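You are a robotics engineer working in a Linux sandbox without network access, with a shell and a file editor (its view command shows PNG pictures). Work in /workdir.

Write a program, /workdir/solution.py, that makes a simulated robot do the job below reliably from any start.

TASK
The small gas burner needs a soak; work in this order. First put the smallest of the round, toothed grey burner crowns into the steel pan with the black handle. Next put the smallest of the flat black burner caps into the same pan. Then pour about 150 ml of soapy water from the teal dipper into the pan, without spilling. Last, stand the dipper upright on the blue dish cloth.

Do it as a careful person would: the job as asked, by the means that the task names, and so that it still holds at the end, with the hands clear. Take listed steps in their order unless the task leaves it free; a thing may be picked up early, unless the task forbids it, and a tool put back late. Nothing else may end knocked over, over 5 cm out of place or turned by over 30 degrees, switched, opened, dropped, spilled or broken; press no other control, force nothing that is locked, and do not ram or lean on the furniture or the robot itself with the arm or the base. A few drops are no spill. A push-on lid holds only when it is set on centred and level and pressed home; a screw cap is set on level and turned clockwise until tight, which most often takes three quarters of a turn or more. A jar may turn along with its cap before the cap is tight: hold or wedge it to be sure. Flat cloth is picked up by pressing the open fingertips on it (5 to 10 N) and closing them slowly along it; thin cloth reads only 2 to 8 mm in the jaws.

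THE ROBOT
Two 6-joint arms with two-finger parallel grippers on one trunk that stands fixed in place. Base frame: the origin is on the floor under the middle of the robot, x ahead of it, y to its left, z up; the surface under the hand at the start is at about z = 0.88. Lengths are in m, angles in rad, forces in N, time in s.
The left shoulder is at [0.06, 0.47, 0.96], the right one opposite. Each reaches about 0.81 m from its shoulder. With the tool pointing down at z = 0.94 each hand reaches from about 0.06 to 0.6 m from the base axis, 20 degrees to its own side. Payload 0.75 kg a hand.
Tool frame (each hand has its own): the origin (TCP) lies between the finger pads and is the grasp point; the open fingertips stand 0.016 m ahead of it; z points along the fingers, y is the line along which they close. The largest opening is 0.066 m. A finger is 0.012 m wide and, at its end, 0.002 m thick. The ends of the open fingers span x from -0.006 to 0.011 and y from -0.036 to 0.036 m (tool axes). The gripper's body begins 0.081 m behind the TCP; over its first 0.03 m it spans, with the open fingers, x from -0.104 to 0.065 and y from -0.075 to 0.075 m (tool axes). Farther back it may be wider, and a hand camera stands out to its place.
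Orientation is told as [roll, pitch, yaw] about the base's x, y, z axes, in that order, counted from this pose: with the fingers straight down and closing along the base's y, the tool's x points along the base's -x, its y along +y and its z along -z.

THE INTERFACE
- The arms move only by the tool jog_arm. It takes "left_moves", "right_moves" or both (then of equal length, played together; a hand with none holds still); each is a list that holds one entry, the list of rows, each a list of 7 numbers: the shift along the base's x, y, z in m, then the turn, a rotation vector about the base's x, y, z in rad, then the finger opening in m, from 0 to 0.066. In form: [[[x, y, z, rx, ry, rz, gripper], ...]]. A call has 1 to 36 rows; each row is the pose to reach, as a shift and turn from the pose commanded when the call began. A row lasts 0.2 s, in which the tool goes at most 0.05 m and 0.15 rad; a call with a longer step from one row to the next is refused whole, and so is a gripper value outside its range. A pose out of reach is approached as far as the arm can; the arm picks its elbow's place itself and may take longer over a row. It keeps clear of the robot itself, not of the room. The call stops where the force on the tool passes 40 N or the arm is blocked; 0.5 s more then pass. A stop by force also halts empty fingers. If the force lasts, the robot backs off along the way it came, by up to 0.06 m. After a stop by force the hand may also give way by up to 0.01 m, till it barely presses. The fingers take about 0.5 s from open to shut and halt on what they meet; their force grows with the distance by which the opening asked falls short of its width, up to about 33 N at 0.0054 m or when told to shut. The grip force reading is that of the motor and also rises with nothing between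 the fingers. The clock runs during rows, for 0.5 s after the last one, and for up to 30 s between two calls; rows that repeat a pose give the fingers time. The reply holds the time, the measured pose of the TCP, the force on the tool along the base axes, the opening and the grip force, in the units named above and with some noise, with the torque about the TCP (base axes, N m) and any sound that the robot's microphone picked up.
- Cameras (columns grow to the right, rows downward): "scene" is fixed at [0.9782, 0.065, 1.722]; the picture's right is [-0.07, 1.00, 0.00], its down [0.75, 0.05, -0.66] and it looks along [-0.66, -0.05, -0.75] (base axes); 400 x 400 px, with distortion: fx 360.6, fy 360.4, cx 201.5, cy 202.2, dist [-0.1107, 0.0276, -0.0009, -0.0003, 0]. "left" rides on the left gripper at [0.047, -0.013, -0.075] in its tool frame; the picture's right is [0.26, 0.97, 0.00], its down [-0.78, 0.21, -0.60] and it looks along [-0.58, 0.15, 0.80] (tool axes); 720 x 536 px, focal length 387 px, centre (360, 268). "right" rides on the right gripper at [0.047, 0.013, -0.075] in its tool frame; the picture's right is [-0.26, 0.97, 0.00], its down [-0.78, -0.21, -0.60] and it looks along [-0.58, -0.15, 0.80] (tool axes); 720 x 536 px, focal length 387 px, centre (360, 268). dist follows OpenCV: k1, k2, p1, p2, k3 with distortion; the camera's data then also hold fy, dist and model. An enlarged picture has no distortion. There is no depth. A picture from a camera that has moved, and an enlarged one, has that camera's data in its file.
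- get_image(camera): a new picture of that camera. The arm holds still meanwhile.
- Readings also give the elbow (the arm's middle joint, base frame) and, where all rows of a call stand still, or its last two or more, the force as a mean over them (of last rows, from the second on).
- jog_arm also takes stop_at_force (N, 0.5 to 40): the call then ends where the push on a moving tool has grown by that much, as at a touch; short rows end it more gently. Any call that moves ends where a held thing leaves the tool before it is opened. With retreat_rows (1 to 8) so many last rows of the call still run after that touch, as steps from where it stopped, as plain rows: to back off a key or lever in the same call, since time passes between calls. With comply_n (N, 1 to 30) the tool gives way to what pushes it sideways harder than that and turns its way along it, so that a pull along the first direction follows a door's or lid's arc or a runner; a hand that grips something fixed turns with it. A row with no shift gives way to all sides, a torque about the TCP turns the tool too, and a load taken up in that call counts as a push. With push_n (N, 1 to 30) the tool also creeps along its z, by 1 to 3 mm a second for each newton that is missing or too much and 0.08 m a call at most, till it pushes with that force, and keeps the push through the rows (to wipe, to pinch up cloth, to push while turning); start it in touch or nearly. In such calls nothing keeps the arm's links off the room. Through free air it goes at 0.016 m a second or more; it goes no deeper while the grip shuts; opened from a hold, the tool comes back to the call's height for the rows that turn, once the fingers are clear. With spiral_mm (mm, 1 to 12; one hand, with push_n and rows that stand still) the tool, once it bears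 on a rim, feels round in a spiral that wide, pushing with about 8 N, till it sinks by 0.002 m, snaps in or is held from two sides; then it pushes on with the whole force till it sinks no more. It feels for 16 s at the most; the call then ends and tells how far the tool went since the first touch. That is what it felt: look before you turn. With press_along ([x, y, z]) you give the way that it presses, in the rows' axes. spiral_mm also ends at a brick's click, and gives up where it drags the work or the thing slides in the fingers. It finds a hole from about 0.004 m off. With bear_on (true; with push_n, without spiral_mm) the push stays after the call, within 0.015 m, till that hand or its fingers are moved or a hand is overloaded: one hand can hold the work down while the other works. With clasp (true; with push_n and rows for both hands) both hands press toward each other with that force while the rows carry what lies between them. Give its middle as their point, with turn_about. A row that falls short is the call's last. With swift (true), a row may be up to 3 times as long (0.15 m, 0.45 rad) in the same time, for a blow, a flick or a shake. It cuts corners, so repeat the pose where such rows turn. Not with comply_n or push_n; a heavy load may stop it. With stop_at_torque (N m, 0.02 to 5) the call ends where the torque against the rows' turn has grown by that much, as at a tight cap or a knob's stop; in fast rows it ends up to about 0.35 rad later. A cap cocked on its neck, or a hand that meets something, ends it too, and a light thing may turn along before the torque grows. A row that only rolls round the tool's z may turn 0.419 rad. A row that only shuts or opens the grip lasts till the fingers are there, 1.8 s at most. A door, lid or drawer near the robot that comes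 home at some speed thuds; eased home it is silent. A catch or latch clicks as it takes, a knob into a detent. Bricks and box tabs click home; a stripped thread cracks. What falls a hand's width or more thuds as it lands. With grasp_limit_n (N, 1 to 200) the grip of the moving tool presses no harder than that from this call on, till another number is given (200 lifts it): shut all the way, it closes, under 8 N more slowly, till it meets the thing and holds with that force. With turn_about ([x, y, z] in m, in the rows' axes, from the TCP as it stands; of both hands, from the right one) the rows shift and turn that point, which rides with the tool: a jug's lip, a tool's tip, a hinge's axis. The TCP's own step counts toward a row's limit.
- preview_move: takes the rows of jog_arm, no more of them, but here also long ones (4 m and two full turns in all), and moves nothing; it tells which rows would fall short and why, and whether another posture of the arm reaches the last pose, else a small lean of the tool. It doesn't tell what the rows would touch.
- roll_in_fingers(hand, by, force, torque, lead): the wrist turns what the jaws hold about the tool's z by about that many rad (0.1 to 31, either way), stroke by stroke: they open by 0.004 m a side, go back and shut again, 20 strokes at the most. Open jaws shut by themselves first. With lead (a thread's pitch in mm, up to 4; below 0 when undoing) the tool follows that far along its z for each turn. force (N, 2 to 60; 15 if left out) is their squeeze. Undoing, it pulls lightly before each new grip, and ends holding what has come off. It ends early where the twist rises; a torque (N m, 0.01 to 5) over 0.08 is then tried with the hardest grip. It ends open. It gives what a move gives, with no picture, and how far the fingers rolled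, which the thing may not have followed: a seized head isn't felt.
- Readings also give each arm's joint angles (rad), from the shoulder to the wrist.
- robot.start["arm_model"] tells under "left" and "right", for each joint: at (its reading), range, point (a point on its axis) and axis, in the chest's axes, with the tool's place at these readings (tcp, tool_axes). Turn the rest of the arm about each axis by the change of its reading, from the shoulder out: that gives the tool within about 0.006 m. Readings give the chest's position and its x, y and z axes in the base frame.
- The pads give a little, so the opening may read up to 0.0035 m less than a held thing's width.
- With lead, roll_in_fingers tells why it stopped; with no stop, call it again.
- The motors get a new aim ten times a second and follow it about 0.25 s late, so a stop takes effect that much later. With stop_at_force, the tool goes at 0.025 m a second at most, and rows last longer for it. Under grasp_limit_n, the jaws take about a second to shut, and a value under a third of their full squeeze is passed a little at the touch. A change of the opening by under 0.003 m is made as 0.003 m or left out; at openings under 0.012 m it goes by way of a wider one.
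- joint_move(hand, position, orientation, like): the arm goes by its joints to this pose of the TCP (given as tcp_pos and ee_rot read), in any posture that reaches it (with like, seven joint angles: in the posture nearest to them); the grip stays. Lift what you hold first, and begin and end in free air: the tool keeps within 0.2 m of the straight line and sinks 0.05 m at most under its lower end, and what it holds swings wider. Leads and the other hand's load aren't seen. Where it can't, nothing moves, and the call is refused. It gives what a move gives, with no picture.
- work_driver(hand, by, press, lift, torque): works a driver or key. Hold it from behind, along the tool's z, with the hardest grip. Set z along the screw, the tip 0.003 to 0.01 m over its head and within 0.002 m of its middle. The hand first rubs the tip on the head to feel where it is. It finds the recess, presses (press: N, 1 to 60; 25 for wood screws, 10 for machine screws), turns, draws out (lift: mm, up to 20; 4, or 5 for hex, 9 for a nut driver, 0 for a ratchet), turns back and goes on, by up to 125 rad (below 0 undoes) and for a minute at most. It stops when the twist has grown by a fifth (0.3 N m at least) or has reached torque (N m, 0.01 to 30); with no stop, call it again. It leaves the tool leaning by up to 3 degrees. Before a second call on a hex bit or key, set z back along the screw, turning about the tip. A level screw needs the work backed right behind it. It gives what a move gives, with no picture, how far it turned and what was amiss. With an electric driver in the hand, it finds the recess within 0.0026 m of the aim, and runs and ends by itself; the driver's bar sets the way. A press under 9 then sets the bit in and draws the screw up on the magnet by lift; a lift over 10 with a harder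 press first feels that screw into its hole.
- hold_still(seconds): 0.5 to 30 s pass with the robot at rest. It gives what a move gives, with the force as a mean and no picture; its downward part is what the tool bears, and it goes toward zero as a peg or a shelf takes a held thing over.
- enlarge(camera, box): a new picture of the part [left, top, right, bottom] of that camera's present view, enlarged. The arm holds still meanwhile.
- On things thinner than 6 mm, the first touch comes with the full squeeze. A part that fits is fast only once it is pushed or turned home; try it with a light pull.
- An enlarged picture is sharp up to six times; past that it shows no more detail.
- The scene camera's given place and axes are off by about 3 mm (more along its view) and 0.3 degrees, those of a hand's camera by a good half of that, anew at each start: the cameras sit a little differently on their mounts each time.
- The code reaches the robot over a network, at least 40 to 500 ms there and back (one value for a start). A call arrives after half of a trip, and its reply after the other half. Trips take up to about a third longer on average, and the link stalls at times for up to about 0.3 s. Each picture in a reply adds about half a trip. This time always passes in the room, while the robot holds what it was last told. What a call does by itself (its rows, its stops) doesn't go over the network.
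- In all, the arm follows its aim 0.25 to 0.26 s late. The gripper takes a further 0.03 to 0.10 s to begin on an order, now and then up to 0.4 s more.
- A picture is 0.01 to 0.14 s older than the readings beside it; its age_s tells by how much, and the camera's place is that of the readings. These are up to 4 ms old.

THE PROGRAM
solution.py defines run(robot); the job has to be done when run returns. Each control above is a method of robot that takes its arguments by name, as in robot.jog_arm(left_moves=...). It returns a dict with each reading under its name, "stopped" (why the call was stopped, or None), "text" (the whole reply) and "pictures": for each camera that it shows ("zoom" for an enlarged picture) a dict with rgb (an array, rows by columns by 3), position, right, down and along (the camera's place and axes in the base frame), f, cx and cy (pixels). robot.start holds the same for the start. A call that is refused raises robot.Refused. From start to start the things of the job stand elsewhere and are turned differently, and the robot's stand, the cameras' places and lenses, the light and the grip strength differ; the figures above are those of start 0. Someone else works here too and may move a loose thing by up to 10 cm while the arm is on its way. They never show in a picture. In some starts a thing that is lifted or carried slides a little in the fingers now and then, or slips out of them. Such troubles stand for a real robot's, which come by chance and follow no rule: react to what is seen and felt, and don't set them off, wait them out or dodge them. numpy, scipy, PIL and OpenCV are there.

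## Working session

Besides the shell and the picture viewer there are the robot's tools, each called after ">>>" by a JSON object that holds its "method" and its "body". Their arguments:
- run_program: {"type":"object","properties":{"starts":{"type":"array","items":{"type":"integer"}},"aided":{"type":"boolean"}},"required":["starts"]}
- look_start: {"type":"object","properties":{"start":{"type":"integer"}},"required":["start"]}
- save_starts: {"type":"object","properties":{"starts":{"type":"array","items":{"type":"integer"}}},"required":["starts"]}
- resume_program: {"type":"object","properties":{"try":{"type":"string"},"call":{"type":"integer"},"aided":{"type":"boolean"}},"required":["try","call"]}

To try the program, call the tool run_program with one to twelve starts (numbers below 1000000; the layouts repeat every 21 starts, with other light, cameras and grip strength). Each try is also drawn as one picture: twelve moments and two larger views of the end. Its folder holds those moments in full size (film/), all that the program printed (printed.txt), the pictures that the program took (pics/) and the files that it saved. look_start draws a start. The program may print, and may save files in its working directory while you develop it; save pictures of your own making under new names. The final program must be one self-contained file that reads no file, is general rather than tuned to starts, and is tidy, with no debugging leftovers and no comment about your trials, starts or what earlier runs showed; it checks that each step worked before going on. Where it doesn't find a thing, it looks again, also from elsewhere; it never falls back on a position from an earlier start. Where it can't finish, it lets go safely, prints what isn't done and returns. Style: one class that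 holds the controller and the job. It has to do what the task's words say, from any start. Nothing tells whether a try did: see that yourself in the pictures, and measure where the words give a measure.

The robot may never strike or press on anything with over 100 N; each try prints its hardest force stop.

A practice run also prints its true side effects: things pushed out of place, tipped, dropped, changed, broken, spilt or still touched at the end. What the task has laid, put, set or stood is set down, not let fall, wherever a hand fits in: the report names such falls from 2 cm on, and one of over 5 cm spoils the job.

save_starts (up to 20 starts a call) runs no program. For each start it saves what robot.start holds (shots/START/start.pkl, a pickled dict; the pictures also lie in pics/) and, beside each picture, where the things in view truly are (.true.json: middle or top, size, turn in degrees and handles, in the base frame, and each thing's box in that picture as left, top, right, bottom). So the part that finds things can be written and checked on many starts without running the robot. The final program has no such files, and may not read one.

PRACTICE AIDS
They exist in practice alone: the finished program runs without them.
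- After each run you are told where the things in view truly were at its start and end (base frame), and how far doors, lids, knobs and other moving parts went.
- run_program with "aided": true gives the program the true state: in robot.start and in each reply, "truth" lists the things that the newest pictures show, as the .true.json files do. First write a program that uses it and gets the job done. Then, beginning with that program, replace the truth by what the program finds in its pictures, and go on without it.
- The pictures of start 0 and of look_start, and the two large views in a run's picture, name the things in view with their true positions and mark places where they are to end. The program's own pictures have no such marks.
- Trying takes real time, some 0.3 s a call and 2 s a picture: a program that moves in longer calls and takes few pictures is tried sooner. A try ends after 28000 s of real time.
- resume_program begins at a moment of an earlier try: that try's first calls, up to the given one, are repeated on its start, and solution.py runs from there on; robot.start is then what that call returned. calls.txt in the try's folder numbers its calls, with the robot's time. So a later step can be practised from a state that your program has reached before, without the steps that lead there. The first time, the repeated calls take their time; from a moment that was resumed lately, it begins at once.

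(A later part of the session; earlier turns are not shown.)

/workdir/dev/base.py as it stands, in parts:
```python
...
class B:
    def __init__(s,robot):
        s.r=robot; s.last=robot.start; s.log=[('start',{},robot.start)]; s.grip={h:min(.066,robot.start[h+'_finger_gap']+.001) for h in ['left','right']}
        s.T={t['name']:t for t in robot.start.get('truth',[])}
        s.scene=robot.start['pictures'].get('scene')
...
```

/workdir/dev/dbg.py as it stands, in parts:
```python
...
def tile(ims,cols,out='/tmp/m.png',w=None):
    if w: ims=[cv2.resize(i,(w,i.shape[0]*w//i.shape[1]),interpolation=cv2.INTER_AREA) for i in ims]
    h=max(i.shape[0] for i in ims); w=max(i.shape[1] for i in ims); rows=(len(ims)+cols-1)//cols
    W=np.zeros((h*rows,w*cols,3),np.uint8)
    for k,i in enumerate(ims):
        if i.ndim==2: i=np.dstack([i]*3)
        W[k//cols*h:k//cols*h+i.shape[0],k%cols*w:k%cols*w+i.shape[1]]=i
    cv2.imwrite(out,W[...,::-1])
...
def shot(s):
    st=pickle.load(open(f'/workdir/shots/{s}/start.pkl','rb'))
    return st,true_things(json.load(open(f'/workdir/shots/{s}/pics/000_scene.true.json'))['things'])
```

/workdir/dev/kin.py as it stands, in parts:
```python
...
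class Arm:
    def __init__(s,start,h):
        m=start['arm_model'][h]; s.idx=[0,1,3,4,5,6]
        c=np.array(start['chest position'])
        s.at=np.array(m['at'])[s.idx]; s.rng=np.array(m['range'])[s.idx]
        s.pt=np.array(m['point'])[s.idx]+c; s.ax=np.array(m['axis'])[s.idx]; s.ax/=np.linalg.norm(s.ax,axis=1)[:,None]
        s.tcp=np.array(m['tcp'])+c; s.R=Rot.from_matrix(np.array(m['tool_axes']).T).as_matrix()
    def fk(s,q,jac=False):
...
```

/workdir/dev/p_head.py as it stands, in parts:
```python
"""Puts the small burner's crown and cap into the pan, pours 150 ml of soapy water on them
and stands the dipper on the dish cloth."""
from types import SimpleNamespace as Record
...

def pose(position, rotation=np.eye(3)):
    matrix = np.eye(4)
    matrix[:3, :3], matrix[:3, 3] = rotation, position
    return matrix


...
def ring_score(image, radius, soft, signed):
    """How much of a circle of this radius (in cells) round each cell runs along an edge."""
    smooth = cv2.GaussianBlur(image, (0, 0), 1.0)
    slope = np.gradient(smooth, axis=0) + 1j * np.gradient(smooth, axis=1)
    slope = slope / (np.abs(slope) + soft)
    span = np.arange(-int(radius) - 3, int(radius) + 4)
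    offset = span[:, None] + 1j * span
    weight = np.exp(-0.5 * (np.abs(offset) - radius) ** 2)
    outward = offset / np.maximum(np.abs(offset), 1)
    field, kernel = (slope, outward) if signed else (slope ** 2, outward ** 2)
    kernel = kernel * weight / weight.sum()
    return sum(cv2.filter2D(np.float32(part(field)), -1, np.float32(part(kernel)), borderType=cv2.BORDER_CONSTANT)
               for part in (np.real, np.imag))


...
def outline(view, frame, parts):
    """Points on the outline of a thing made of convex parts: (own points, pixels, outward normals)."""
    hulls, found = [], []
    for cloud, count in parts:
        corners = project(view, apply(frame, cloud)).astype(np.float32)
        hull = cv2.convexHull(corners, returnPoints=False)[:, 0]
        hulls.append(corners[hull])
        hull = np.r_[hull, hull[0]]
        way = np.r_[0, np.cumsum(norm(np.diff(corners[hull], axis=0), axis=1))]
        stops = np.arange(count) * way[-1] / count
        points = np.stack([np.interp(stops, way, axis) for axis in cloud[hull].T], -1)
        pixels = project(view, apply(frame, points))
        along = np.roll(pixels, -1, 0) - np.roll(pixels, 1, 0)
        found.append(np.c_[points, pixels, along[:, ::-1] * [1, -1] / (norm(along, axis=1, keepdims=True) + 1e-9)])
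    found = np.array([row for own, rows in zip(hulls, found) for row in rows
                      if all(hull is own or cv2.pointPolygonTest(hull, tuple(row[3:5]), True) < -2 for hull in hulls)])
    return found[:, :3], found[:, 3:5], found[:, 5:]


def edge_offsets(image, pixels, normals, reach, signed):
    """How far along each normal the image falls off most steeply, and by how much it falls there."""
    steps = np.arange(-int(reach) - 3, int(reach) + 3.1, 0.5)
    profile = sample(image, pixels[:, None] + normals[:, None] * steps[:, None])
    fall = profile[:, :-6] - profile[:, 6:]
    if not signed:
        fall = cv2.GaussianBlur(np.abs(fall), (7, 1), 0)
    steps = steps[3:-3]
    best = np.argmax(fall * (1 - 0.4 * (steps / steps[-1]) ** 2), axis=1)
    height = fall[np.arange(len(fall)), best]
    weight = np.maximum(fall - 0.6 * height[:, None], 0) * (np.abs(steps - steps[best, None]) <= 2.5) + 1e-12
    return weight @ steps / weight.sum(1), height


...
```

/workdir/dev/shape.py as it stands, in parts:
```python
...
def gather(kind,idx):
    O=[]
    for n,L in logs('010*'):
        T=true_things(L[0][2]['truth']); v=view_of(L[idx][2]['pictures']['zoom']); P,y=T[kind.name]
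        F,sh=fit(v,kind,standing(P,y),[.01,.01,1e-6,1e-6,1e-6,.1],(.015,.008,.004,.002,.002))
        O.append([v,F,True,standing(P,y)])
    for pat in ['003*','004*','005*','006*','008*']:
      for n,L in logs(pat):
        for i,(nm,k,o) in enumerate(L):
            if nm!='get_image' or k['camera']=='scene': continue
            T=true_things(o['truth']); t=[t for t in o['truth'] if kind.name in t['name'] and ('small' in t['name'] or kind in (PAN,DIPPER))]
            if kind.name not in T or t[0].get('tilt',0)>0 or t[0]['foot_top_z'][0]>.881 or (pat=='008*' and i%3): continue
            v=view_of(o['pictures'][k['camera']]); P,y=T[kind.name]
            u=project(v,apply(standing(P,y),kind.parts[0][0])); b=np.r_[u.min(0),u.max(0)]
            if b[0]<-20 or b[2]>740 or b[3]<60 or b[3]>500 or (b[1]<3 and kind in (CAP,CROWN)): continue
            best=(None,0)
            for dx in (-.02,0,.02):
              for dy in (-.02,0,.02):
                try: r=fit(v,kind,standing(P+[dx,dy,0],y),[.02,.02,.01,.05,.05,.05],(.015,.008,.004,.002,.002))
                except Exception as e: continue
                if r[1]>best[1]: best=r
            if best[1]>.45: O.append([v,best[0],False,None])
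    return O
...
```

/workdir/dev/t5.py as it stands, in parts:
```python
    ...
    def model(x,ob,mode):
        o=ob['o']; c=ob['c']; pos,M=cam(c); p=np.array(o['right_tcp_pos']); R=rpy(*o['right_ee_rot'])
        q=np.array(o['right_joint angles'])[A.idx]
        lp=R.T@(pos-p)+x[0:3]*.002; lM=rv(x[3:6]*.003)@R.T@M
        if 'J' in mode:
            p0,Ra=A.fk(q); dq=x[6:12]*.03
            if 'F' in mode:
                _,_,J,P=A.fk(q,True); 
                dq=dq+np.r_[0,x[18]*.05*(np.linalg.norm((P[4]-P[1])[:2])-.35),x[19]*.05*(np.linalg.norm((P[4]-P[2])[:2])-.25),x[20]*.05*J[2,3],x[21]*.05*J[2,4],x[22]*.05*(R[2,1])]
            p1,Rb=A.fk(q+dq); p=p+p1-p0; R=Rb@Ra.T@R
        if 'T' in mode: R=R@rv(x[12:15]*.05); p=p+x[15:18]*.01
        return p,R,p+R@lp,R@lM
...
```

```bash
cd /workdir; cat > dev/main.py <<'E'
"""Puts the small burner's crown and cap into the pan, pours 150 ml of soapy water on them
and stands the dipper on the dish cloth."""
from types import SimpleNamespace as Record

import cv2
import numpy as np
from numpy.linalg import inv, norm
from scipy.optimize import brentq, least_squares
from scipy.spatial.transform import Rotation

TABLE = 0.88
TRAVEL_HEIGHT = 1.06
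OPEN = 0.066
WANTED_ML = 150.0
UP = np.array([0.0, 0.0, 1.0])
TOOL_DOWN = np.diag([-1.0, 1.0, -1.0])
JOINT_PLAY = np.array([0.002, 0.013, 0.007, 0.003, 0.004, 0.002])


# ------------------------------------------------------------------ geometry

def turn(vector):
    return Rotation.from_rotvec(vector).as_matrix()


def turn_vector(matrix):
    return Rotation.from_matrix(matrix).as_rotvec()


def heading(angle):
    angle = np.asarray(angle, float)
    return np.stack([np.cos(angle), np.sin(angle), 0 * angle], -1)


def wrap(angle):
    return (angle + np.pi) % (2 * np.pi) - np.pi


def pose(position=(0, 0, 0), rotation=np.eye(3)):
    frame = np.zeros(np.broadcast_shapes(np.shape(position)[:-1], rotation.shape[:-2]) + (4, 4))
    frame[..., :3, :3], frame[..., :3, 3], frame[..., 3, 3] = rotation, position, 1
    return frame


def standing(position, yaw=0.0, height=TABLE):
    return pose([position[0], position[1], height], turn(UP * yaw))


def origin(frame):
    return frame[..., :3, 3]


def yaw_of(frame):
    return np.arctan2(frame[1, 0], frame[0, 0])


def lean_of(frame):
    return np.arccos(np.clip(abs(frame[2, 2]), 0, 1))


def apart(one, other):
    return norm(origin(one)[:2] - origin(other)[:2])


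def apply(frame, points):
    return points @ np.swapaxes(frame[..., :3, :3], -1, -2) + origin(frame)[..., None, :]


def between(start, end, count=24):
    share = np.linspace(0, 1, count)[:, None]
    spin = turn_vector(end[:3, :3] @ start[:3, :3].T)
    return pose(origin(start) + share * (origin(end) - origin(start)), turn(share * spin) @ start[:3, :3])


def rings(*radius_and_height, count=72):
    circle = heading(np.arange(count) * 2 * np.pi / count)
    return np.vstack([circle * radius + UP * height for radius, height in radius_and_height])


def finger(gap, side):
    """Corners of one finger's cross-sections from its tip to its root, in the tool's frame."""
    return np.array([[0.002 + edge * (0.007 + 0.31 * back), side * (gap / 2 + out), 0.016 - back]
                     for back in np.linspace(0, 0.072, 10) for edge in (-1, 1)
                     for out in (0.1 * back, 0.002 + 0.375 * back)])


def hand(gap):
    body = [[x, y, -0.078] for x in np.linspace(-0.104, 0.065, 9) for y in np.linspace(-0.075, 0.075, 7)]
    return np.vstack([finger(gap, -1), finger(gap, 1), body])


# ------------------------------------------------------------------ kinematics

def chain(arm, angles):
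    """The tool's frames at rows of joint angles, and their Jacobians."""
    frame, axes, points = pose(np.zeros((len(angles), 3))), [], []
    for axis, point, angle in zip(arm.axes, arm.points, (angles - arm.home).T):
        axes.append(frame[:, :3, :3] @ axis)
        points.append(frame[:, :3, :3] @ point + origin(frame))
        rotation = turn(angle[:, None] * axis)
        frame = frame @ pose(point - rotation @ point, rotation)
    frame, axes = frame @ arm.tool, np.stack(axes, 1)
    sweeps = np.cross(axes, origin(frame)[:, None] - np.stack(points, 1))
    return frame, np.concatenate([sweeps, 0.2 * axes], 2).transpose(0, 2, 1)


def true_tool(arm, angles):
    return pose(arm.shift) @ chain(arm, np.atleast_2d(angles) + arm.offsets)[0]


def solve(arm, frames):
    """Joint readings that truly bring the tool to the frames; not numbers where it cannot get."""
    frames = pose(-arm.shift) @ np.reshape(frames, (-1, 4, 4))
    angles = np.tile([0, 0, 1.3, 0, 1.5, 0.0], (len(frames), 1))
    way = origin(frames) - arm.points[1]
    angles[:, 0] = np.arctan2(way[:, 1], way[:, 0])
    for _ in range(30):
        reached, jacobian = chain(arm, angles)
        spin = turn_vector(frames[:, :3, :3] @ reached[:, :3, :3].transpose(0, 2, 1))
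        miss = np.c_[origin(frames) - origin(reached), 0.2 * spin]
        if np.abs(miss).max() < 1e-5:
            break
        across = jacobian.transpose(0, 2, 1)
        step = np.linalg.solve(across @ jacobian + 1e-5 * np.eye(6), across @ miss[..., None])[..., 0]
        angles += step / np.maximum(1, np.abs(step).max(1, keepdims=True) / 0.4)
    angles -= arm.offsets
    angles[:, 5] = wrap(angles[:, 5])
    angles[norm(miss, axis=1) > 1e-3] = np.nan
    return angles


def continuous(roll, angles):
    """Paths of joint angles with the wrist's roll going on from `roll` without a jump."""
    angles = angles.copy()
    steps = wrap(np.diff(angles[..., 5], axis=-1, prepend=roll))
    angles[..., 5] = roll + np.cumsum(steps, -1)
    return angles


def margin(arm, angles):
    """How far the joints stay from their stops."""
    return np.nan_to_num(np.minimum(angles - arm.limits[0], arm.limits[1] - angles).min(-1), nan=-1.0)


# ------------------------------------------------------------------ pictures

def view_of(picture):
    axes = Rotation.from_matrix(np.c_[picture['right'], picture['down'], picture['along']]).as_matrix()
    return Record(rgb=picture['rgb'], frame=pose(picture['position'], axes), dist=picture.get('dist', (0, 0)),
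                  focal=np.array([picture['f'], picture.get('fy', picture['f'])]),
                  centre=np.array([picture['cx'], picture['cy']]),
                  free=np.pad(np.ones(np.subtract(picture['rgb'].shape[:2], 4), np.float32), 2))


def project(view, points):
    local = (points - origin(view.frame)) @ view.frame[:3, :3]
    ray = local[..., :2] / np.maximum(local[..., 2:], 1e-3)
    square = np.minimum((ray ** 2).sum(-1, keepdims=True), 1.5)
    return ray * (1 + view.dist[0] * square + view.dist[1] * square ** 2) * view.focal + view.centre


def pixel_size(view, point):
    return norm(point - origin(view.frame)) / view.focal[0]


def sample(image, pixels):
    pixels = np.clip(pixels - 0.5, -1e4, 1e4).astype(np.float32)
    return cv2.remap(image, pixels[..., 0], pixels[..., 1], cv2.INTER_LINEAR, borderMode=cv2.BORDER_REPLICATE)


def cover(view, points, border):
    """Marks the part of a picture that a convex body hides."""
    hull = cv2.convexHull(np.int32(np.clip(project(view, points), -1e4, 1e4)))
    cv2.fillConvexPoly(view.free, hull, 0)
    cv2.polylines(view.free, [hull], True, 0, 2 * border)


def level_grid(middle, height, half, step):
    span = np.arange(-half, half + 1e-9, step)
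    return np.stack(np.broadcast_arrays(middle[0] + span[:, None], middle[1] + span, height), -1)


def darkness(view):
    grey = view.rgb.mean(2, dtype=np.float32)
    return -grey / max(np.percentile(grey, 80), 30)


def tealness(view):
    return view.rgb @ np.float32([-1, 2, -1]) / 120


def ring_score(image, free, radius, soft, signed):
    """How much of a circle of this radius (in cells) round each cell runs along an edge."""
    smooth = cv2.GaussianBlur(image, (0, 0), 1.0)
    slope = -np.gradient(smooth, axis=0) - 1j * np.gradient(smooth, axis=1)
    slope = free * slope / (np.abs(slope) + soft)
    span = np.arange(-int(radius) - 3, int(radius) + 4)
    offset = span[:, None] + 1j * span
    weight = np.exp(-0.5 * (np.abs(offset) - radius) ** 2)
    outward = offset / np.maximum(np.abs(offset), 1)
    field, kernel = (slope, outward) if signed else (slope ** 2, outward ** 2)
    kernel = kernel * weight / weight.sum()
    return sum(cv2.filter2D(np.float32(part(field)), -1, np.float32(part(kernel)), borderType=cv2.BORDER_CONSTANT)
               for part in (np.real, np.imag))


def candidates(view, kind, middle, half):
    """Places within `half` of the middle where a thing of this kind may stand, the likeliest first."""
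    step = 0.002
    cells = level_grid(middle, TABLE + kind.height, half + kind.radius + 0.01, step)
    pixels = project(view, cells)
    image = cv2.GaussianBlur(kind.image(view), (0, 0), max(0.3, 0.4 * step / pixel_size(view, middle)))
    score = ring_score(sample(image, pixels), sample(view.free, pixels), kind.radius / step, kind.soft, kind.signed)
    score[np.abs(cells[..., :2] - middle[:2]).max(-1) > half] = 0
    best = (score >= cv2.dilate(score, np.ones((15, 15)))) & (score > 0.1)
    return cells[best][np.argsort(-score[best])]


def handle_direction(view, kind, place):
    """The direction in which a bar of the handle's colour leaves the vessel, and how clearly it does."""
    angles = np.arange(0, 2 * np.pi, 0.02)
    bar = heading(angles)[:, None] * np.linspace(0.105, 0.185, 20)[:, None] + [*place[:2], TABLE + 0.08]
    aside = heading(angles + np.pi / 2)[:, None]
    image = cv2.GaussianBlur(kind.image(view), (0, 0), 0.002 / pixel_size(view, place))
    left, middle, right = (sample(image, project(view, bar + aside * shift)) for shift in (-0.022, 0, 0.022))
    score = (np.clip(middle - np.maximum(left, right), 0, 0.5) * sample(view.free, project(view, bar))).mean(1)
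    score = cv2.GaussianBlur(np.tile(score, 3)[None], (0, 0), 3)[0, len(angles):-len(angles)]
    return wrap(angles[np.argmax(score)]), score.max()


def is_toothed(view, frame):
    image = cv2.GaussianBlur(darkness(view), (0, 0), max(0.7, 0.0005 / pixel_size(view, origin(frame))))
    circle = rings((0.018, CROWN.height + 0.005), count=240)
    profile = np.tile(sample(image, project(view, apply(frame, circle))[None]), 3)
    return np.median(np.abs(profile - cv2.GaussianBlur(profile, (0, 0), 4))) > 0.014


def outline(view, frame, parts):
    """Points on the outline of a thing made of convex parts: (own points, pixels, outward normals)."""
    hulls, found = [], []
    for cloud, count in parts:
        corners = project(view, apply(frame, cloud)).astype(np.float32)
        hull = cv2.convexHull(corners, returnPoints=False)[:, 0]
        hulls.append(corners[hull])
        hull = np.r_[hull, hull[0]]
        way = np.r_[0, np.cumsum(norm(np.diff(corners[hull], axis=0), axis=1))]
        stops = np.arange(count) * way[-1] / count
        points = np.stack([np.interp(stops, way, axis) for axis in cloud[hull].T], -1)
        pixels = project(view, apply(frame, points))
        along = np.roll(pixels, -1, 0) - np.roll(pixels, 1, 0)
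        found.append(np.c_[points, pixels, along[:, ::-1] * [1, -1] / (norm(along, axis=1, keepdims=True) + 1e-9)])
    found = np.array([row for own, rows in zip(hulls, found) for row in rows
                      if all(hull is own or cv2.pointPolygonTest(hull, tuple(row[3:5]), True) < -2 for hull in hulls)])
    return found[:, :3], found[:, 3:5], found[:, 5:]


def edge_offsets(image, pixels, normals, reach, signed):
    """How far along each normal the image falls off most steeply, and by how much it falls there."""
    steps = np.arange(-int(reach) - 3, int(reach) + 3.1, 0.5)
    profile = sample(image, pixels[:, None] + normals[:, None] * steps[:, None])
    fall = profile[:, :-6] - profile[:, 6:]
    if not signed:
        fall = cv2.GaussianBlur(np.abs(fall), (7, 1), 0)
    steps = steps[3:-3]
    best = np.argmax(fall * (1 - 0.4 * (steps / steps[-1]) ** 2), axis=1)
    height = fall[np.arange(len(fall)), best]
    weight = np.maximum(fall - 0.6 * height[:, None], 0) * (np.abs(steps - steps[best, None]) <= 2.5) + 1e-12
    return weight @ steps / weight.sum(1), height


def fit(view, kind, frame, spread, reach):
    """Moves a thing's outline onto the picture's edges, which lie within `reach` of it. `spread` tells how far
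    it may shift and turn. Returns its frame and the share of its outline that was found."""
    image = cv2.GaussianBlur(kind.image(view), (0, 0), 0.8)
    size, spread, change = pixel_size(view, origin(frame)), np.array(spread), np.zeros(6)

    def moved(x):
        return pose(origin(frame) + x[:3] * spread[:3], turn(x[3:] * spread[3:]) @ frame[:3, :3])

    def misses(x):
        return ((project(view, apply(moved(x), points)) - edges) * normals).sum(1)[seen] * size

    def cost(x):
        miss = misses(x) / max(reach / 5, 0.5 * size)
        return np.r_[np.sign(miss) * np.sqrt(np.log1p(miss ** 2)) * 0.7, x]

    for reach in np.geomspace(reach, 0.0015, 5):
        points, pixels, normals = outline(view, moved(change), kind.parts)
        offsets, falls = edge_offsets(image, pixels, normals, max(reach / size, 1.5), kind.signed)
        edges = pixels + normals * offsets[:, None]
        seen = (falls > kind.contrast) & (sample(view.free, edges[None])[0] > 0.99)
        change = least_squares(cost, change, max_nfev=12).x
    return moved(change), np.sum(np.abs(misses(change)) < max(0.0009, size)) / len(points)


# ------------------------------------------------------------------ the things

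CROWN = Record(name='crown', radius=0.023, height=0.015, top=0.02, handle=None, toothed=True, tips=0.003,
               image=darkness, signed=True, soft=0.04, contrast=0.06, share=0.45, tilt_error=1.0,
               parts=[(rings((0.0236, 0.012), (0.0236, 0.014), (0.0213, 0.02)), 60)])
CAP = Record(name='cap', radius=0.0265, height=0.003, top=0.005, handle=None, toothed=False, tips=-0.003,
             image=darkness, signed=True, soft=0.04, contrast=0.1, share=0.55, tilt_error=0.02,
             parts=[(rings((0.0265, 0.0008), (0.0265, 0.0035), (0.0251, 0.005)), 60)])
PAN = Record(name='pan', radius=0.068, height=0.071, top=0.072, handle=(0.215, 0.086, 0.013), inside=0.064, floor=0.004,
             image=darkness, signed=False, soft=0.01, contrast=0.03, share=0.45, tilt_error=0.05,
             parts=[(np.vstack([rings((0.0682, 0.071)), [[x, 40 * x * x - 0.076, 0.071] for x in (-.008, 0, .008)]]), 100)])
DIPPER = Record(name='dipper', radius=0.075, height=0.082, top=0.088, handle=(0.2, 0.082, 0.012),
                image=tealness, signed=True, soft=0.05, contrast=0.15, share=0.35, tilt_error=0.012,
                parts=[(rings((0.0752, 0.079), (0.0752, 0.082), (0.074, 0.083)), 100),
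                       (rings((0.071, 0.078), (0.0563, 0.0025), (0.0538, 0)), 100),
                       (np.array([[x, side * width, z] for x, width, heights in
                                  ((0.08, 0.011, (0.0745, 0.0825)), (0.19, 0.0131, (0.0815, 0.0863)))
                                  for side in (-1, 1) for z in heights]), 60)])
KINDS = {kind.name: kind for kind in (CROWN, CAP, PAN, DIPPER)}
CLOTH_SIDE = 0.2

# The hand takes the dipper's handle from its sides, leaning back so that the handle's end bears under the hand.
HANDLE_ROTATION = turn(UP * np.pi) @ turn([0, -0.5, 0]) @ TOOL_DOWN
HANDLE_GRIP = pose(np.array([0.11, 0, 0.082]) + 0.03 * HANDLE_ROTATION[:, 2], HANDLE_ROTATION)
DIPPER_BODY = np.vstack([rings((0.056, 0), (0.062, 0.03), (0.076, 0.08), count=24), rings((0.03, 0), count=8),
                         [[x, 0, 0.076] for x in np.linspace(0.09, 0.207, 8)]])
# A slow stream runs down the dipper's wall and leaves it at the foot, so foot and spout both go over the pan.
DIPPER_FOOT = np.array([0, -0.056, 0])


def water_below(tilt, point):
    """Millilitres that the dipper holds under a level through its own `point` when it is tilted to its spout."""
    heights = np.arange(0.0025, 0.085, 0.001)
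    radii = 0.0545 + 0.19 * heights
    cut = np.clip((point[1] + (point[2] - heights) / np.tan(max(tilt, 1e-3))) / radii, -1, 1)
    return 1000 * np.sum(radii ** 2 * (np.pi - np.arccos(cut) + cut * np.sqrt(1 - cut ** 2)))


def water_line(view, frame):
    """Height of the water over the dipper's foot at points round its wall; not numbers where it is hidden."""
    angles = np.radians(np.arange(-60, 241, 2.0))
    heights = np.arange(0.076, 0.025, -0.00025)
    wall = apply(frame, heading(angles)[:, None] * (0.0545 + 0.19 * heights)[:, None] + UP * heights[:, None])
    colours = sample(cv2.GaussianBlur(view.rgb.astype(np.float32), (0, 0), 0.8), project(view, wall))
    teal = colours[..., 0] < 0.55 * colours[..., 1]
    dry = np.clip(np.argmin(teal, axis=1), 0, len(heights) - 1)
    rows = np.arange(len(angles))
    toward = origin(view.frame) - origin(frame)
    facing = heading(angles) @ frame[:3, :3].T @ toward / norm(toward[:2]) < -0.35
    below = colours[rows, np.minimum(dry + 20, len(heights) - 1)].mean(1)
    good = facing & (dry > 4) & (below > 0.45 * np.median(below[facing]))
    return np.where(good, (wall[rows, dry, 2] - origin(frame)[2]) / frame[2, 2], np.nan)


class Soak:
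    """The controller of both arms and the job."""

    def __init__(self, robot):
        self.robot = robot
        self.left, self.right = self.describe('left'), self.describe('right')
        self.note(robot.start)
        self.scene = view_of(robot.start['pictures']['scene'])
        self.scene_shift = np.zeros(3)
        self.places, self.marks = {}, {}
        self.hold = None
        self.poured = 0.0

    # -------------------------------------------------------------- arms

    def describe(self, name):
        start = self.robot.start
        model, chest = start['arm_model'][name], np.array(start['chest position'])
        home, limits, points, axes = (np.delete(model[key], 2, 0) for key in ('at', 'range', 'point', 'axis'))
        limits[2, 0] = max(limits[2, 0], 0.25)
        read = pose(start[name + '_tcp_pos'], Rotation.from_euler('xyz', start[name + '_ee_rot']).as_matrix() @ TOOL_DOWN)
        return Record(name=name, home=home, limits=limits.T, points=points + chest, axes=axes / norm(axes, axis=1)[:, None],
                      tool=pose(model['tcp'] + chest, Rotation.from_matrix(np.transpose(model['tool_axes'])).as_matrix()),
                      mount=inv(read) @ view_of(start['pictures'][name]).frame, mount_shift=np.zeros(3),
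                      offsets=np.zeros(6), shift=np.zeros(3), sights=[], opening=OPEN, holding=None,
                      asked=np.delete(start[name + '_joint angles'], 2), slack=np.zeros(6))

    def note(self, reply):
        for arm in (self.left, self.right):
            arm.angles = np.delete(reply[arm.name + '_joint angles'], 2)
            arm.gap = reply[arm.name + '_finger_gap']
        return reply

    def tool(self, arm):
        return true_tool(arm, arm.angles)[0]

    def jog(self, arm, path):
        """One call through rows of joint angles. A joint that turns back is also asked to take up its play."""
        before, lag = arm.angles, arm.asked - arm.angles
        slack, anchor, aims = arm.slack, arm.angles, [arm.asked]
        for angles in path:
            moved = np.abs(angles - anchor) > 0.002
            slack = np.where(moved, np.sign(angles - anchor) * JOINT_PLAY, slack)
            anchor = np.where(moved, angles, anchor)
            aims.append(np.clip(angles + lag + slack - arm.slack, arm.limits[0] + 0.01, arm.limits[1] - 0.01))
        frames = chain(arm, np.array(aims + aims[-1:] * 2))[0]
        spins = turn_vector(frames[1:, :3, :3] @ frames[0, :3, :3].T)
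        rows = np.c_[origin(frames[1:]) - origin(frames[0]), spins, np.full(len(spins), arm.opening)]
        reply = self.note(self.robot.jog_arm(**{arm.name + '_moves': [rows.tolist()]}))
        arm.asked = arm.angles if reply['stopped'] else aims[-1]
        stuck = np.clip(arm.slack + arm.asked - arm.angles - lag, -JOINT_PLAY, JOINT_PLAY)
        arm.slack = np.where(np.abs(arm.angles - before) > 0.002, slack, stuck)
        return not reply['stopped']

    def follow(self, arm, path, speed=1.0):
        """Goes along a path of joint angles, easing in and out. False if the arm was stopped."""
        path = np.vstack([arm.angles, path])
        if np.isnan(path).any():
            raise RuntimeError(f'the {arm.name} arm does not reach there')
        path = np.clip(path, arm.limits[0] + 0.02, arm.limits[1] - 0.02)
        frames = chain(arm, path)[0]
        shifts = norm(np.diff(origin(frames), axis=0), axis=1)
        spins = norm(turn_vector(frames[1:, :3, :3] @ frames[:-1, :3, :3].transpose(0, 2, 1)), axis=1)
        way = np.r_[0, np.cumsum(np.maximum(shifts / 0.018, spins / 0.06) / speed + 1e-9)]
        calls = int(way[-1] // 32) + 1
        share = np.linspace(0, 1, int(way[-1] / calls) + 3)[1:]
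        for call in range(calls):
            stops = (call + share ** 2 * (3 - 2 * share)) * way[-1] / calls
            if not self.jog(arm, np.stack([np.interp(stops, way, joint) for joint in path.T], -1)):
                return False
        return True

    def move(self, arm, frame, speed=1.0, within=None):
        """Goes straight to the frame, and once or twice more if it comes to rest over `within` off it."""
        for _ in range(3):
            path = continuous(arm.angles[5], solve(arm, between(self.tool(arm), frame, 12)))
            if not self.follow(arm, path, speed):
                return False
            miss = inv(frame) @ self.tool(arm)
            if within is None or max(norm(origin(miss)), 0.1 * norm(turn_vector(miss[:3, :3]))) < within:
                break
        return True

    def travel(self, arm, frame):
        """Goes to the frame by way of a height that clears everything on the table."""
        raised = [pose(UP * max(0, TRAVEL_HEIGHT - stop[2, 3])) @ stop for stop in (self.tool(arm), frame)]
        stops = np.vstack([arm.angles, solve(arm, raised + [frame])])
        stops = stops[~np.isnan(stops).any(1) | [False, False, False, True]]
        return self.follow(arm, np.vstack([np.linspace(a, b, 12) for a, b in zip(stops, stops[1:])]))

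    def grip(self, arm, opening):
        arm.opening = float(np.clip(opening, 0, OPEN))
        self.note(self.robot.jog_arm(**{arm.name + '_moves': [[[0, 0, 0, 0, 0, 0, arm.opening]] * 5]}))

    def wait(self, seconds):
        self.note(self.robot.hold_still(seconds=seconds))

    def park(self, arm):
        self.travel(arm, pose([0.26, arm.points[1][1], 1.13], TOOL_DOWN))

    def clearance(self, points, ignore=(), in_pan=False):
        """How far each cloud of points stays from the things on the table."""
        gaps = [np.ones(points.shape[:-1])]
        for name, frame in self.places.items():
            kind, local = KINDS[name], apply(inv(frame), points)
            if name in ignore:
                continue
            radius = norm(local[..., :2], axis=-1)
            beside = kind.inside - radius if in_pan and kind is PAN else radius - kind.radius - 0.004
            above = local[..., 2] - kind.top
            gaps.append(np.hypot(np.maximum(beside, 0), np.maximum(above, 0)) + np.minimum(np.maximum(beside, above), 0))
            if kind.handle:
                length, height, thickness = kind.handle
                along = np.clip(local[..., 0], kind.radius + thickness, length)
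                middle = np.interp(along, [kind.radius, length], [kind.height - 0.007, height])
                gaps.append(norm(local - np.stack([along, 0 * along, middle], -1), axis=-1) - thickness)
        return np.min(gaps, axis=(0, -1))

    # -------------------------------------------------------------- seeing

    def overview(self):
        view = view_of(self.robot.get_image(camera='scene')['pictures']['scene'])
        view.frame = pose(self.scene_shift) @ view.frame
        return view

    def zoom(self, point, half):
        """An enlarged picture from the scene camera of what lies within `half` of the point."""
        size = self.scene.rgb.shape[0]
        width = int(np.clip(2 * half / pixel_size(self.scene, point), size / 6, size))
        corner = np.clip(project(self.scene, point) - width / 2, 0, size - width).astype(int).tolist()
        reply = self.robot.enlarge(camera='scene', box=corner + [corner[0] + width, corner[1] + width])
        view = view_of(reply['pictures']['zoom'])
        view.frame = pose(self.scene_shift) @ view.frame
        return view

    def camera(self, arm):
        return self.tool(arm) @ pose(arm.mount_shift) @ arm.mount

    def hand_view(self, arm):
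        view = view_of(self.robot.get_image(camera=arm.name)['pictures'][arm.name])
        view.frame = self.camera(arm)
        for side in (-1, 1):
            cover(view, apply(self.tool(arm), finger(arm.gap, side)), 12)
        if arm.holding:
            cover(view, apply(self.tool(arm), rings((0.03, 0), (0.03, 0.02))), 12)
        return view

    @staticmethod
    def spot(view, kind, near, half, spread, yaw=None, height=TABLE):
        """The frame of a thing of this kind within `half` of `near` in the picture, or None."""
        lowered = Record(**{**vars(view), 'frame': pose(UP * (TABLE - height)) @ view.frame})
        for place in candidates(lowered, kind, near, half)[:4]:
            direction, clear = handle_direction(view, kind, place) if kind.handle else (0.0, 1.0)
            if clear < 0.08:
                if yaw is None:
                    continue
                direction = yaw
            frame, share = fit(view, kind, standing(place, direction, height), spread, 0.005)
            if share > kind.share and (kind.handle or is_toothed(view, frame) == kind.toothed):
                return frame
        return None

    def look_for(self, kind, near, half):
        """Looks with the scene camera; what it finds also serves the hands as a landmark."""
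        on_table = (0.01, 0.01, 1e-6, 1e-6, 1e-6, 0.05)
        known = self.places.get(kind.name)
        view = self.zoom(np.r_[near[:2], TABLE + kind.top / 2], half + (0.17 if kind.handle else 0.04))
        frame = self.spot(view, kind, near, half, on_table, None if known is None else yaw_of(known))
        if frame is not None:
            mark = self.marks.get(kind.name)
            if mark is None or norm(mark.place - origin(frame)) > 0.004:
                self.marks[kind.name] = Record(place=origin(frame), error=0.002)
            self.places[kind.name] = frame
        return frame is not None

    def find(self, kind):
        """Finds a thing wherever it stands: near its last place, in the whole scene, and else with the hands."""
        if kind.name in self.places and self.look_for(kind, origin(self.places[kind.name]), 0.03):
            return
        for _ in range(2):
            places = candidates(self.overview(), kind, np.array([0.5, 0, TABLE]), 0.6)
            places = [place for place in places if 0.2 < place[0] < 0.75 and not self.in_pan(place, kind)]
            if any(self.look_for(kind, place, 0.02) for place in places[:8]):
                return
            self.park(self.left)
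            self.park(self.right)
        for arm in (self.left, self.right) if kind is DIPPER else (self.right, self.left):
            for reach, angle in ((r, a) for r in (0.3, 0.48) for a in (0.1, 0.5, 0.9)):
                middle = arm.points[1] + reach * heading(-angle * np.sign(arm.points[1][1]))
                if self.peer(arm, np.r_[middle[:2], TABLE], 0.22) and self.sight(arm, kind, middle, 0.15):
                    return
            self.park(arm)
        raise RuntimeError(f'the {kind.name} is nowhere to be seen')

    def in_pan(self, place, kind):
        return kind is not PAN and 'pan' in self.places and norm((place - origin(self.places['pan']))[:2]) < PAN.radius

    def peer(self, arm, point, distance, twist=0.0, lean=0.2):
        """Brings the hand where its camera sees the point between the fingertips."""
        outward = np.arctan2(*(point - arm.points[1])[1::-1])
        leans = lean + np.arange(0, 0.7, 0.1)
        rotations = turn(UP * outward) @ turn(leans[:, None] * [0, -1, 0]) @ turn(UP * twist) @ TOOL_DOWN
        frames = pose(point - rotations @ [0.03 - 0.4 * distance, 0, distance], rotations)
        good = margin(arm, solve(arm, frames)) > 0.1
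        return good.any() and self.travel(arm, frames[np.argmax(good)])

    def sight(self, arm, kind, near=None, half=0.12):
        """Looks for a thing with the hand's camera, and learns from it how the arm's readings err."""
        known, sure = self.places.get(kind.name), len(arm.sights) >= 3
        tilt = 0.02 if sure or kind is CROWN else 0.07
        spread = (0.01, 0.01, 0.004 if sure else 0.015, tilt, tilt, 0.05)
        view = self.hand_view(arm)
        frame = self.spot(view, kind, origin(known) if near is None else near, half, spread,
                          None if known is None else yaw_of(known))
        if frame is None or self.in_pan(origin(frame), kind):
            return False
        mark = self.marks.get(kind.name)
        if mark is None or norm((mark.place - origin(frame))[:2]) > (0.012 if sure else 0.06):
            mark = self.marks[kind.name] = Record(place=origin(standing(origin(frame))), error=0.03)
        seen = inv(view.frame) @ frame
        arm.sights.append(Record(angles=arm.angles, seen=seen, mark=mark, kind=kind))
        self.calibrate(arm)
        frame = self.camera(arm) @ seen
        self.places[kind.name] = standing(origin(frame), yaw_of(frame), (frame[2, 3] + TABLE) / 2)
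        return True

    @staticmethod
    def calibrate(arm):
        """Fits the offsets of the arm's joints, foot and camera to all that its camera has seen."""
        marks = list({id(sight.mark): sight.mark for sight in arm.sights}.values())
        which = [[id(mark) for mark in marks].index(id(sight.mark)) for sight in arm.sights]
        angles, seen = (np.array([getattr(sight, key) for sight in arm.sights]) for key in ('angles', 'seen'))
        middles = np.array([pose(UP * sight.kind.height) for sight in arm.sights])
        errors = 0.001 + 0.004 * norm(origin(seen), axis=1)[:, None]
        tilt_errors = np.array([[sight.kind.tilt_error] for sight in arm.sights])
        spread = np.r_[0.015, 0.015, 0.015, 0.05, 0.05, 0.02, 0.01, 0.01, 0.004, [0.0015] * 3]

        def cost(x):
            arm.offsets, arm.shift, arm.mount_shift = np.split(x[:12] * spread, [6, 9])
            places = np.array([mark.place + np.r_[shift * mark.error, 0]
                               for mark, shift in zip(marks, x[12:].reshape(-1, 2))])
            found = true_tool(arm, angles) @ pose(arm.mount_shift) @ arm.mount @ seen @ middles
            misses = (origin(found) - origin(middles) - places[which]) / errors
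            return np.r_[x, misses.ravel(), (found[:, :2, 2] / tilt_errors).ravel()]

        cost(least_squares(cost, np.zeros(12 + 2 * len(marks)), loss='soft_l1', f_scale=1.5).x)

    def learn_arm(self, arm, kind, distance):
        """Looks at a thing from three sides, so that the arm's error is known before the hand goes near."""
        for twist, lean, more in ((0.0, 0.2, 0.05), (1.1, 0.4, 0.0), (-1.1, 0.1, 0.02)):
            if self.peer(arm, origin(self.places[kind.name]) + UP * kind.height, distance + more, twist, lean):
                self.sight(arm, kind)

    def find_cloth(self):
        """The middle of the blue cloth as the scene camera shows it now, or None."""
        view = self.overview()
        cells = level_grid((0.55, 0), TABLE, 0.55, 0.004)
        colours = sample(view.rgb.astype(np.float32), project(view, cells))
        white = np.median(colours[colours.mean(2) > np.percentile(colours.mean(2), 60)], axis=0)
        red, green, blue = np.moveaxis(colours / white, 2, 0)
        mask = (red < 0.75 * blue) & (red > 0.25 * blue) & (green < 0.97 * blue) & (blue > 0.35)
        count, labels, stats, _ = cv2.connectedComponentsWithStats(cv2.morphologyEx(np.uint8(mask), cv2.MORPH_OPEN, np.ones((3, 3))))
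        if count < 2:
            return None
        patch = cells[labels == 1 + np.argmax(stats[1:, cv2.CC_STAT_AREA])]
        middle, sides, _ = cv2.minAreaRect(np.float32(patch[:, :2]))
        return np.r_[middle, TABLE] if np.abs(np.subtract(sides, CLOTH_SIDE)).max() < 0.035 else None

    # -------------------------------------------------------------- crown and cap

    def plan_pinch(self, kind):
        """The tool's frame for taking a part from the table, with level fingertips clear of its neighbours."""
        arm, place = self.right, origin(self.places[kind.name])
        yaws, pitches = (grid.ravel() for grid in np.meshgrid(np.arange(-12, 12) * np.pi / 12, np.arange(-4, 5) * 0.15))
        rotations = turn(yaws[:, None] * UP) @ turn(pitches[:, None] * [0, 1, 0]) @ TOOL_DOWN
        lowest = np.sign(-rotations[:, 2, 0].round(3))
        tips = np.c_[0.002 + 0.004 * lowest, 0 * lowest, 0 * lowest + 0.016]
        frames = pose(place + UP * kind.tips, rotations) @ pose(-tips)
        angles = solve(arm, frames)
        reach = np.minimum(margin(arm, angles), margin(arm, solve(arm, pose(UP * 0.09) @ frames)))
        room = self.clearance(apply(frames, hand(OPEN)), ignore=[kind.name])
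        score = 30 * np.minimum(room, 0.03) + 3 * np.minimum(reach, 0.2) - np.abs(pitches)
        score -= 0.05 * np.abs(np.nan_to_num(angles[:, 5]))
        best = np.argmax(np.where(reach > 0.03, score, -np.inf))
        if reach[best] <= 0.03 or room[best] < -0.003:
            raise RuntimeError(f'the hand cannot get at the {kind.name}')
        return inv(pose(place)) @ frames[best]

    def close_in(self, arm, kind, grasp, offsets):
        """Goes down to a thing step by step, looking after each step. False if it is no longer where it was."""
        for number, offset in enumerate(offsets):
            before = self.places[kind.name]
            goal = pose(offset) @ grasp(before)
            if not ((number or self.travel(arm, goal)) and self.move(arm, goal, 0.5, 0.003)):
                return False
            if not self.sight(arm, kind) or apart(before, self.places[kind.name]) > 0.015:
                return False
        return True

    def rise(self, arm, height=0.09):
        self.move(arm, pose(UP * height) @ self.tool(arm), 0.6)

    def holds(self, arm, kind):
        return abs(arm.gap - 2 * kind.radius) < 0.009

    def pick(self, kind):
        """One try at taking the part from the table."""
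        arm = self.right
        self.grip(arm, OPEN)
        self.find(kind)
        pinch = self.plan_pinch(kind)

        def grasp(place):
            return pose(origin(place)) @ pinch

        if self.close_in(arm, kind, grasp, [UP * 0.11, UP * 0.06, UP * (kind.top + 0.012 - kind.tips)]):
            goal = grasp(self.places[kind.name])
            self.move(arm, pose(UP * (kind.top + 0.008 - kind.tips)) @ goal, 0.3, 0.0012)
            self.move(arm, goal, 0.3)
            if self.tool(arm)[2, 3] - goal[2, 3] > 0.002 - min(kind.tips, 0):
                self.move(arm, goal, 0.3)
            self.grip(arm, 0)
            if self.holds(arm, kind):
                arm.holding = kind
                self.hold = inv(self.tool(arm)) @ pose(origin(self.tool(arm) @ inv(pinch)) * [1, 1, 0] + UP * TABLE)
                del self.places[kind.name]
            else:
                self.grip(arm, OPEN)
        if self.tool(arm)[2, 3] < 1.0:
            self.rise(arm, 1.0 - self.tool(arm)[2, 3])
        return self.still_holds(kind)

    def still_holds(self, kind):
        if not self.holds(self.right, kind):
            self.right.holding = None
        return self.right.holding is kind

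    def plan_setting(self, kind):
        """The tool's frame for letting a part go just over the pan's floor, beside what lies there already.
        The hand leans so that its fingers, which widen upward, stay clear of the rim."""
        arm, pan = self.right, origin(self.places['pan'])
        aside = np.arctan2(*(pan - arm.points[1])[1::-1]) + np.pi / 2
        other = self.places.get('crown') if kind is CAP else None
        directions = aside + (np.array([0, np.pi]) if other is None else np.arange(12) * np.pi / 6)
        spots = np.vstack([heading(directions) * radius for radius in (0, 0.012, 0.02, 0.026, 0.032)])
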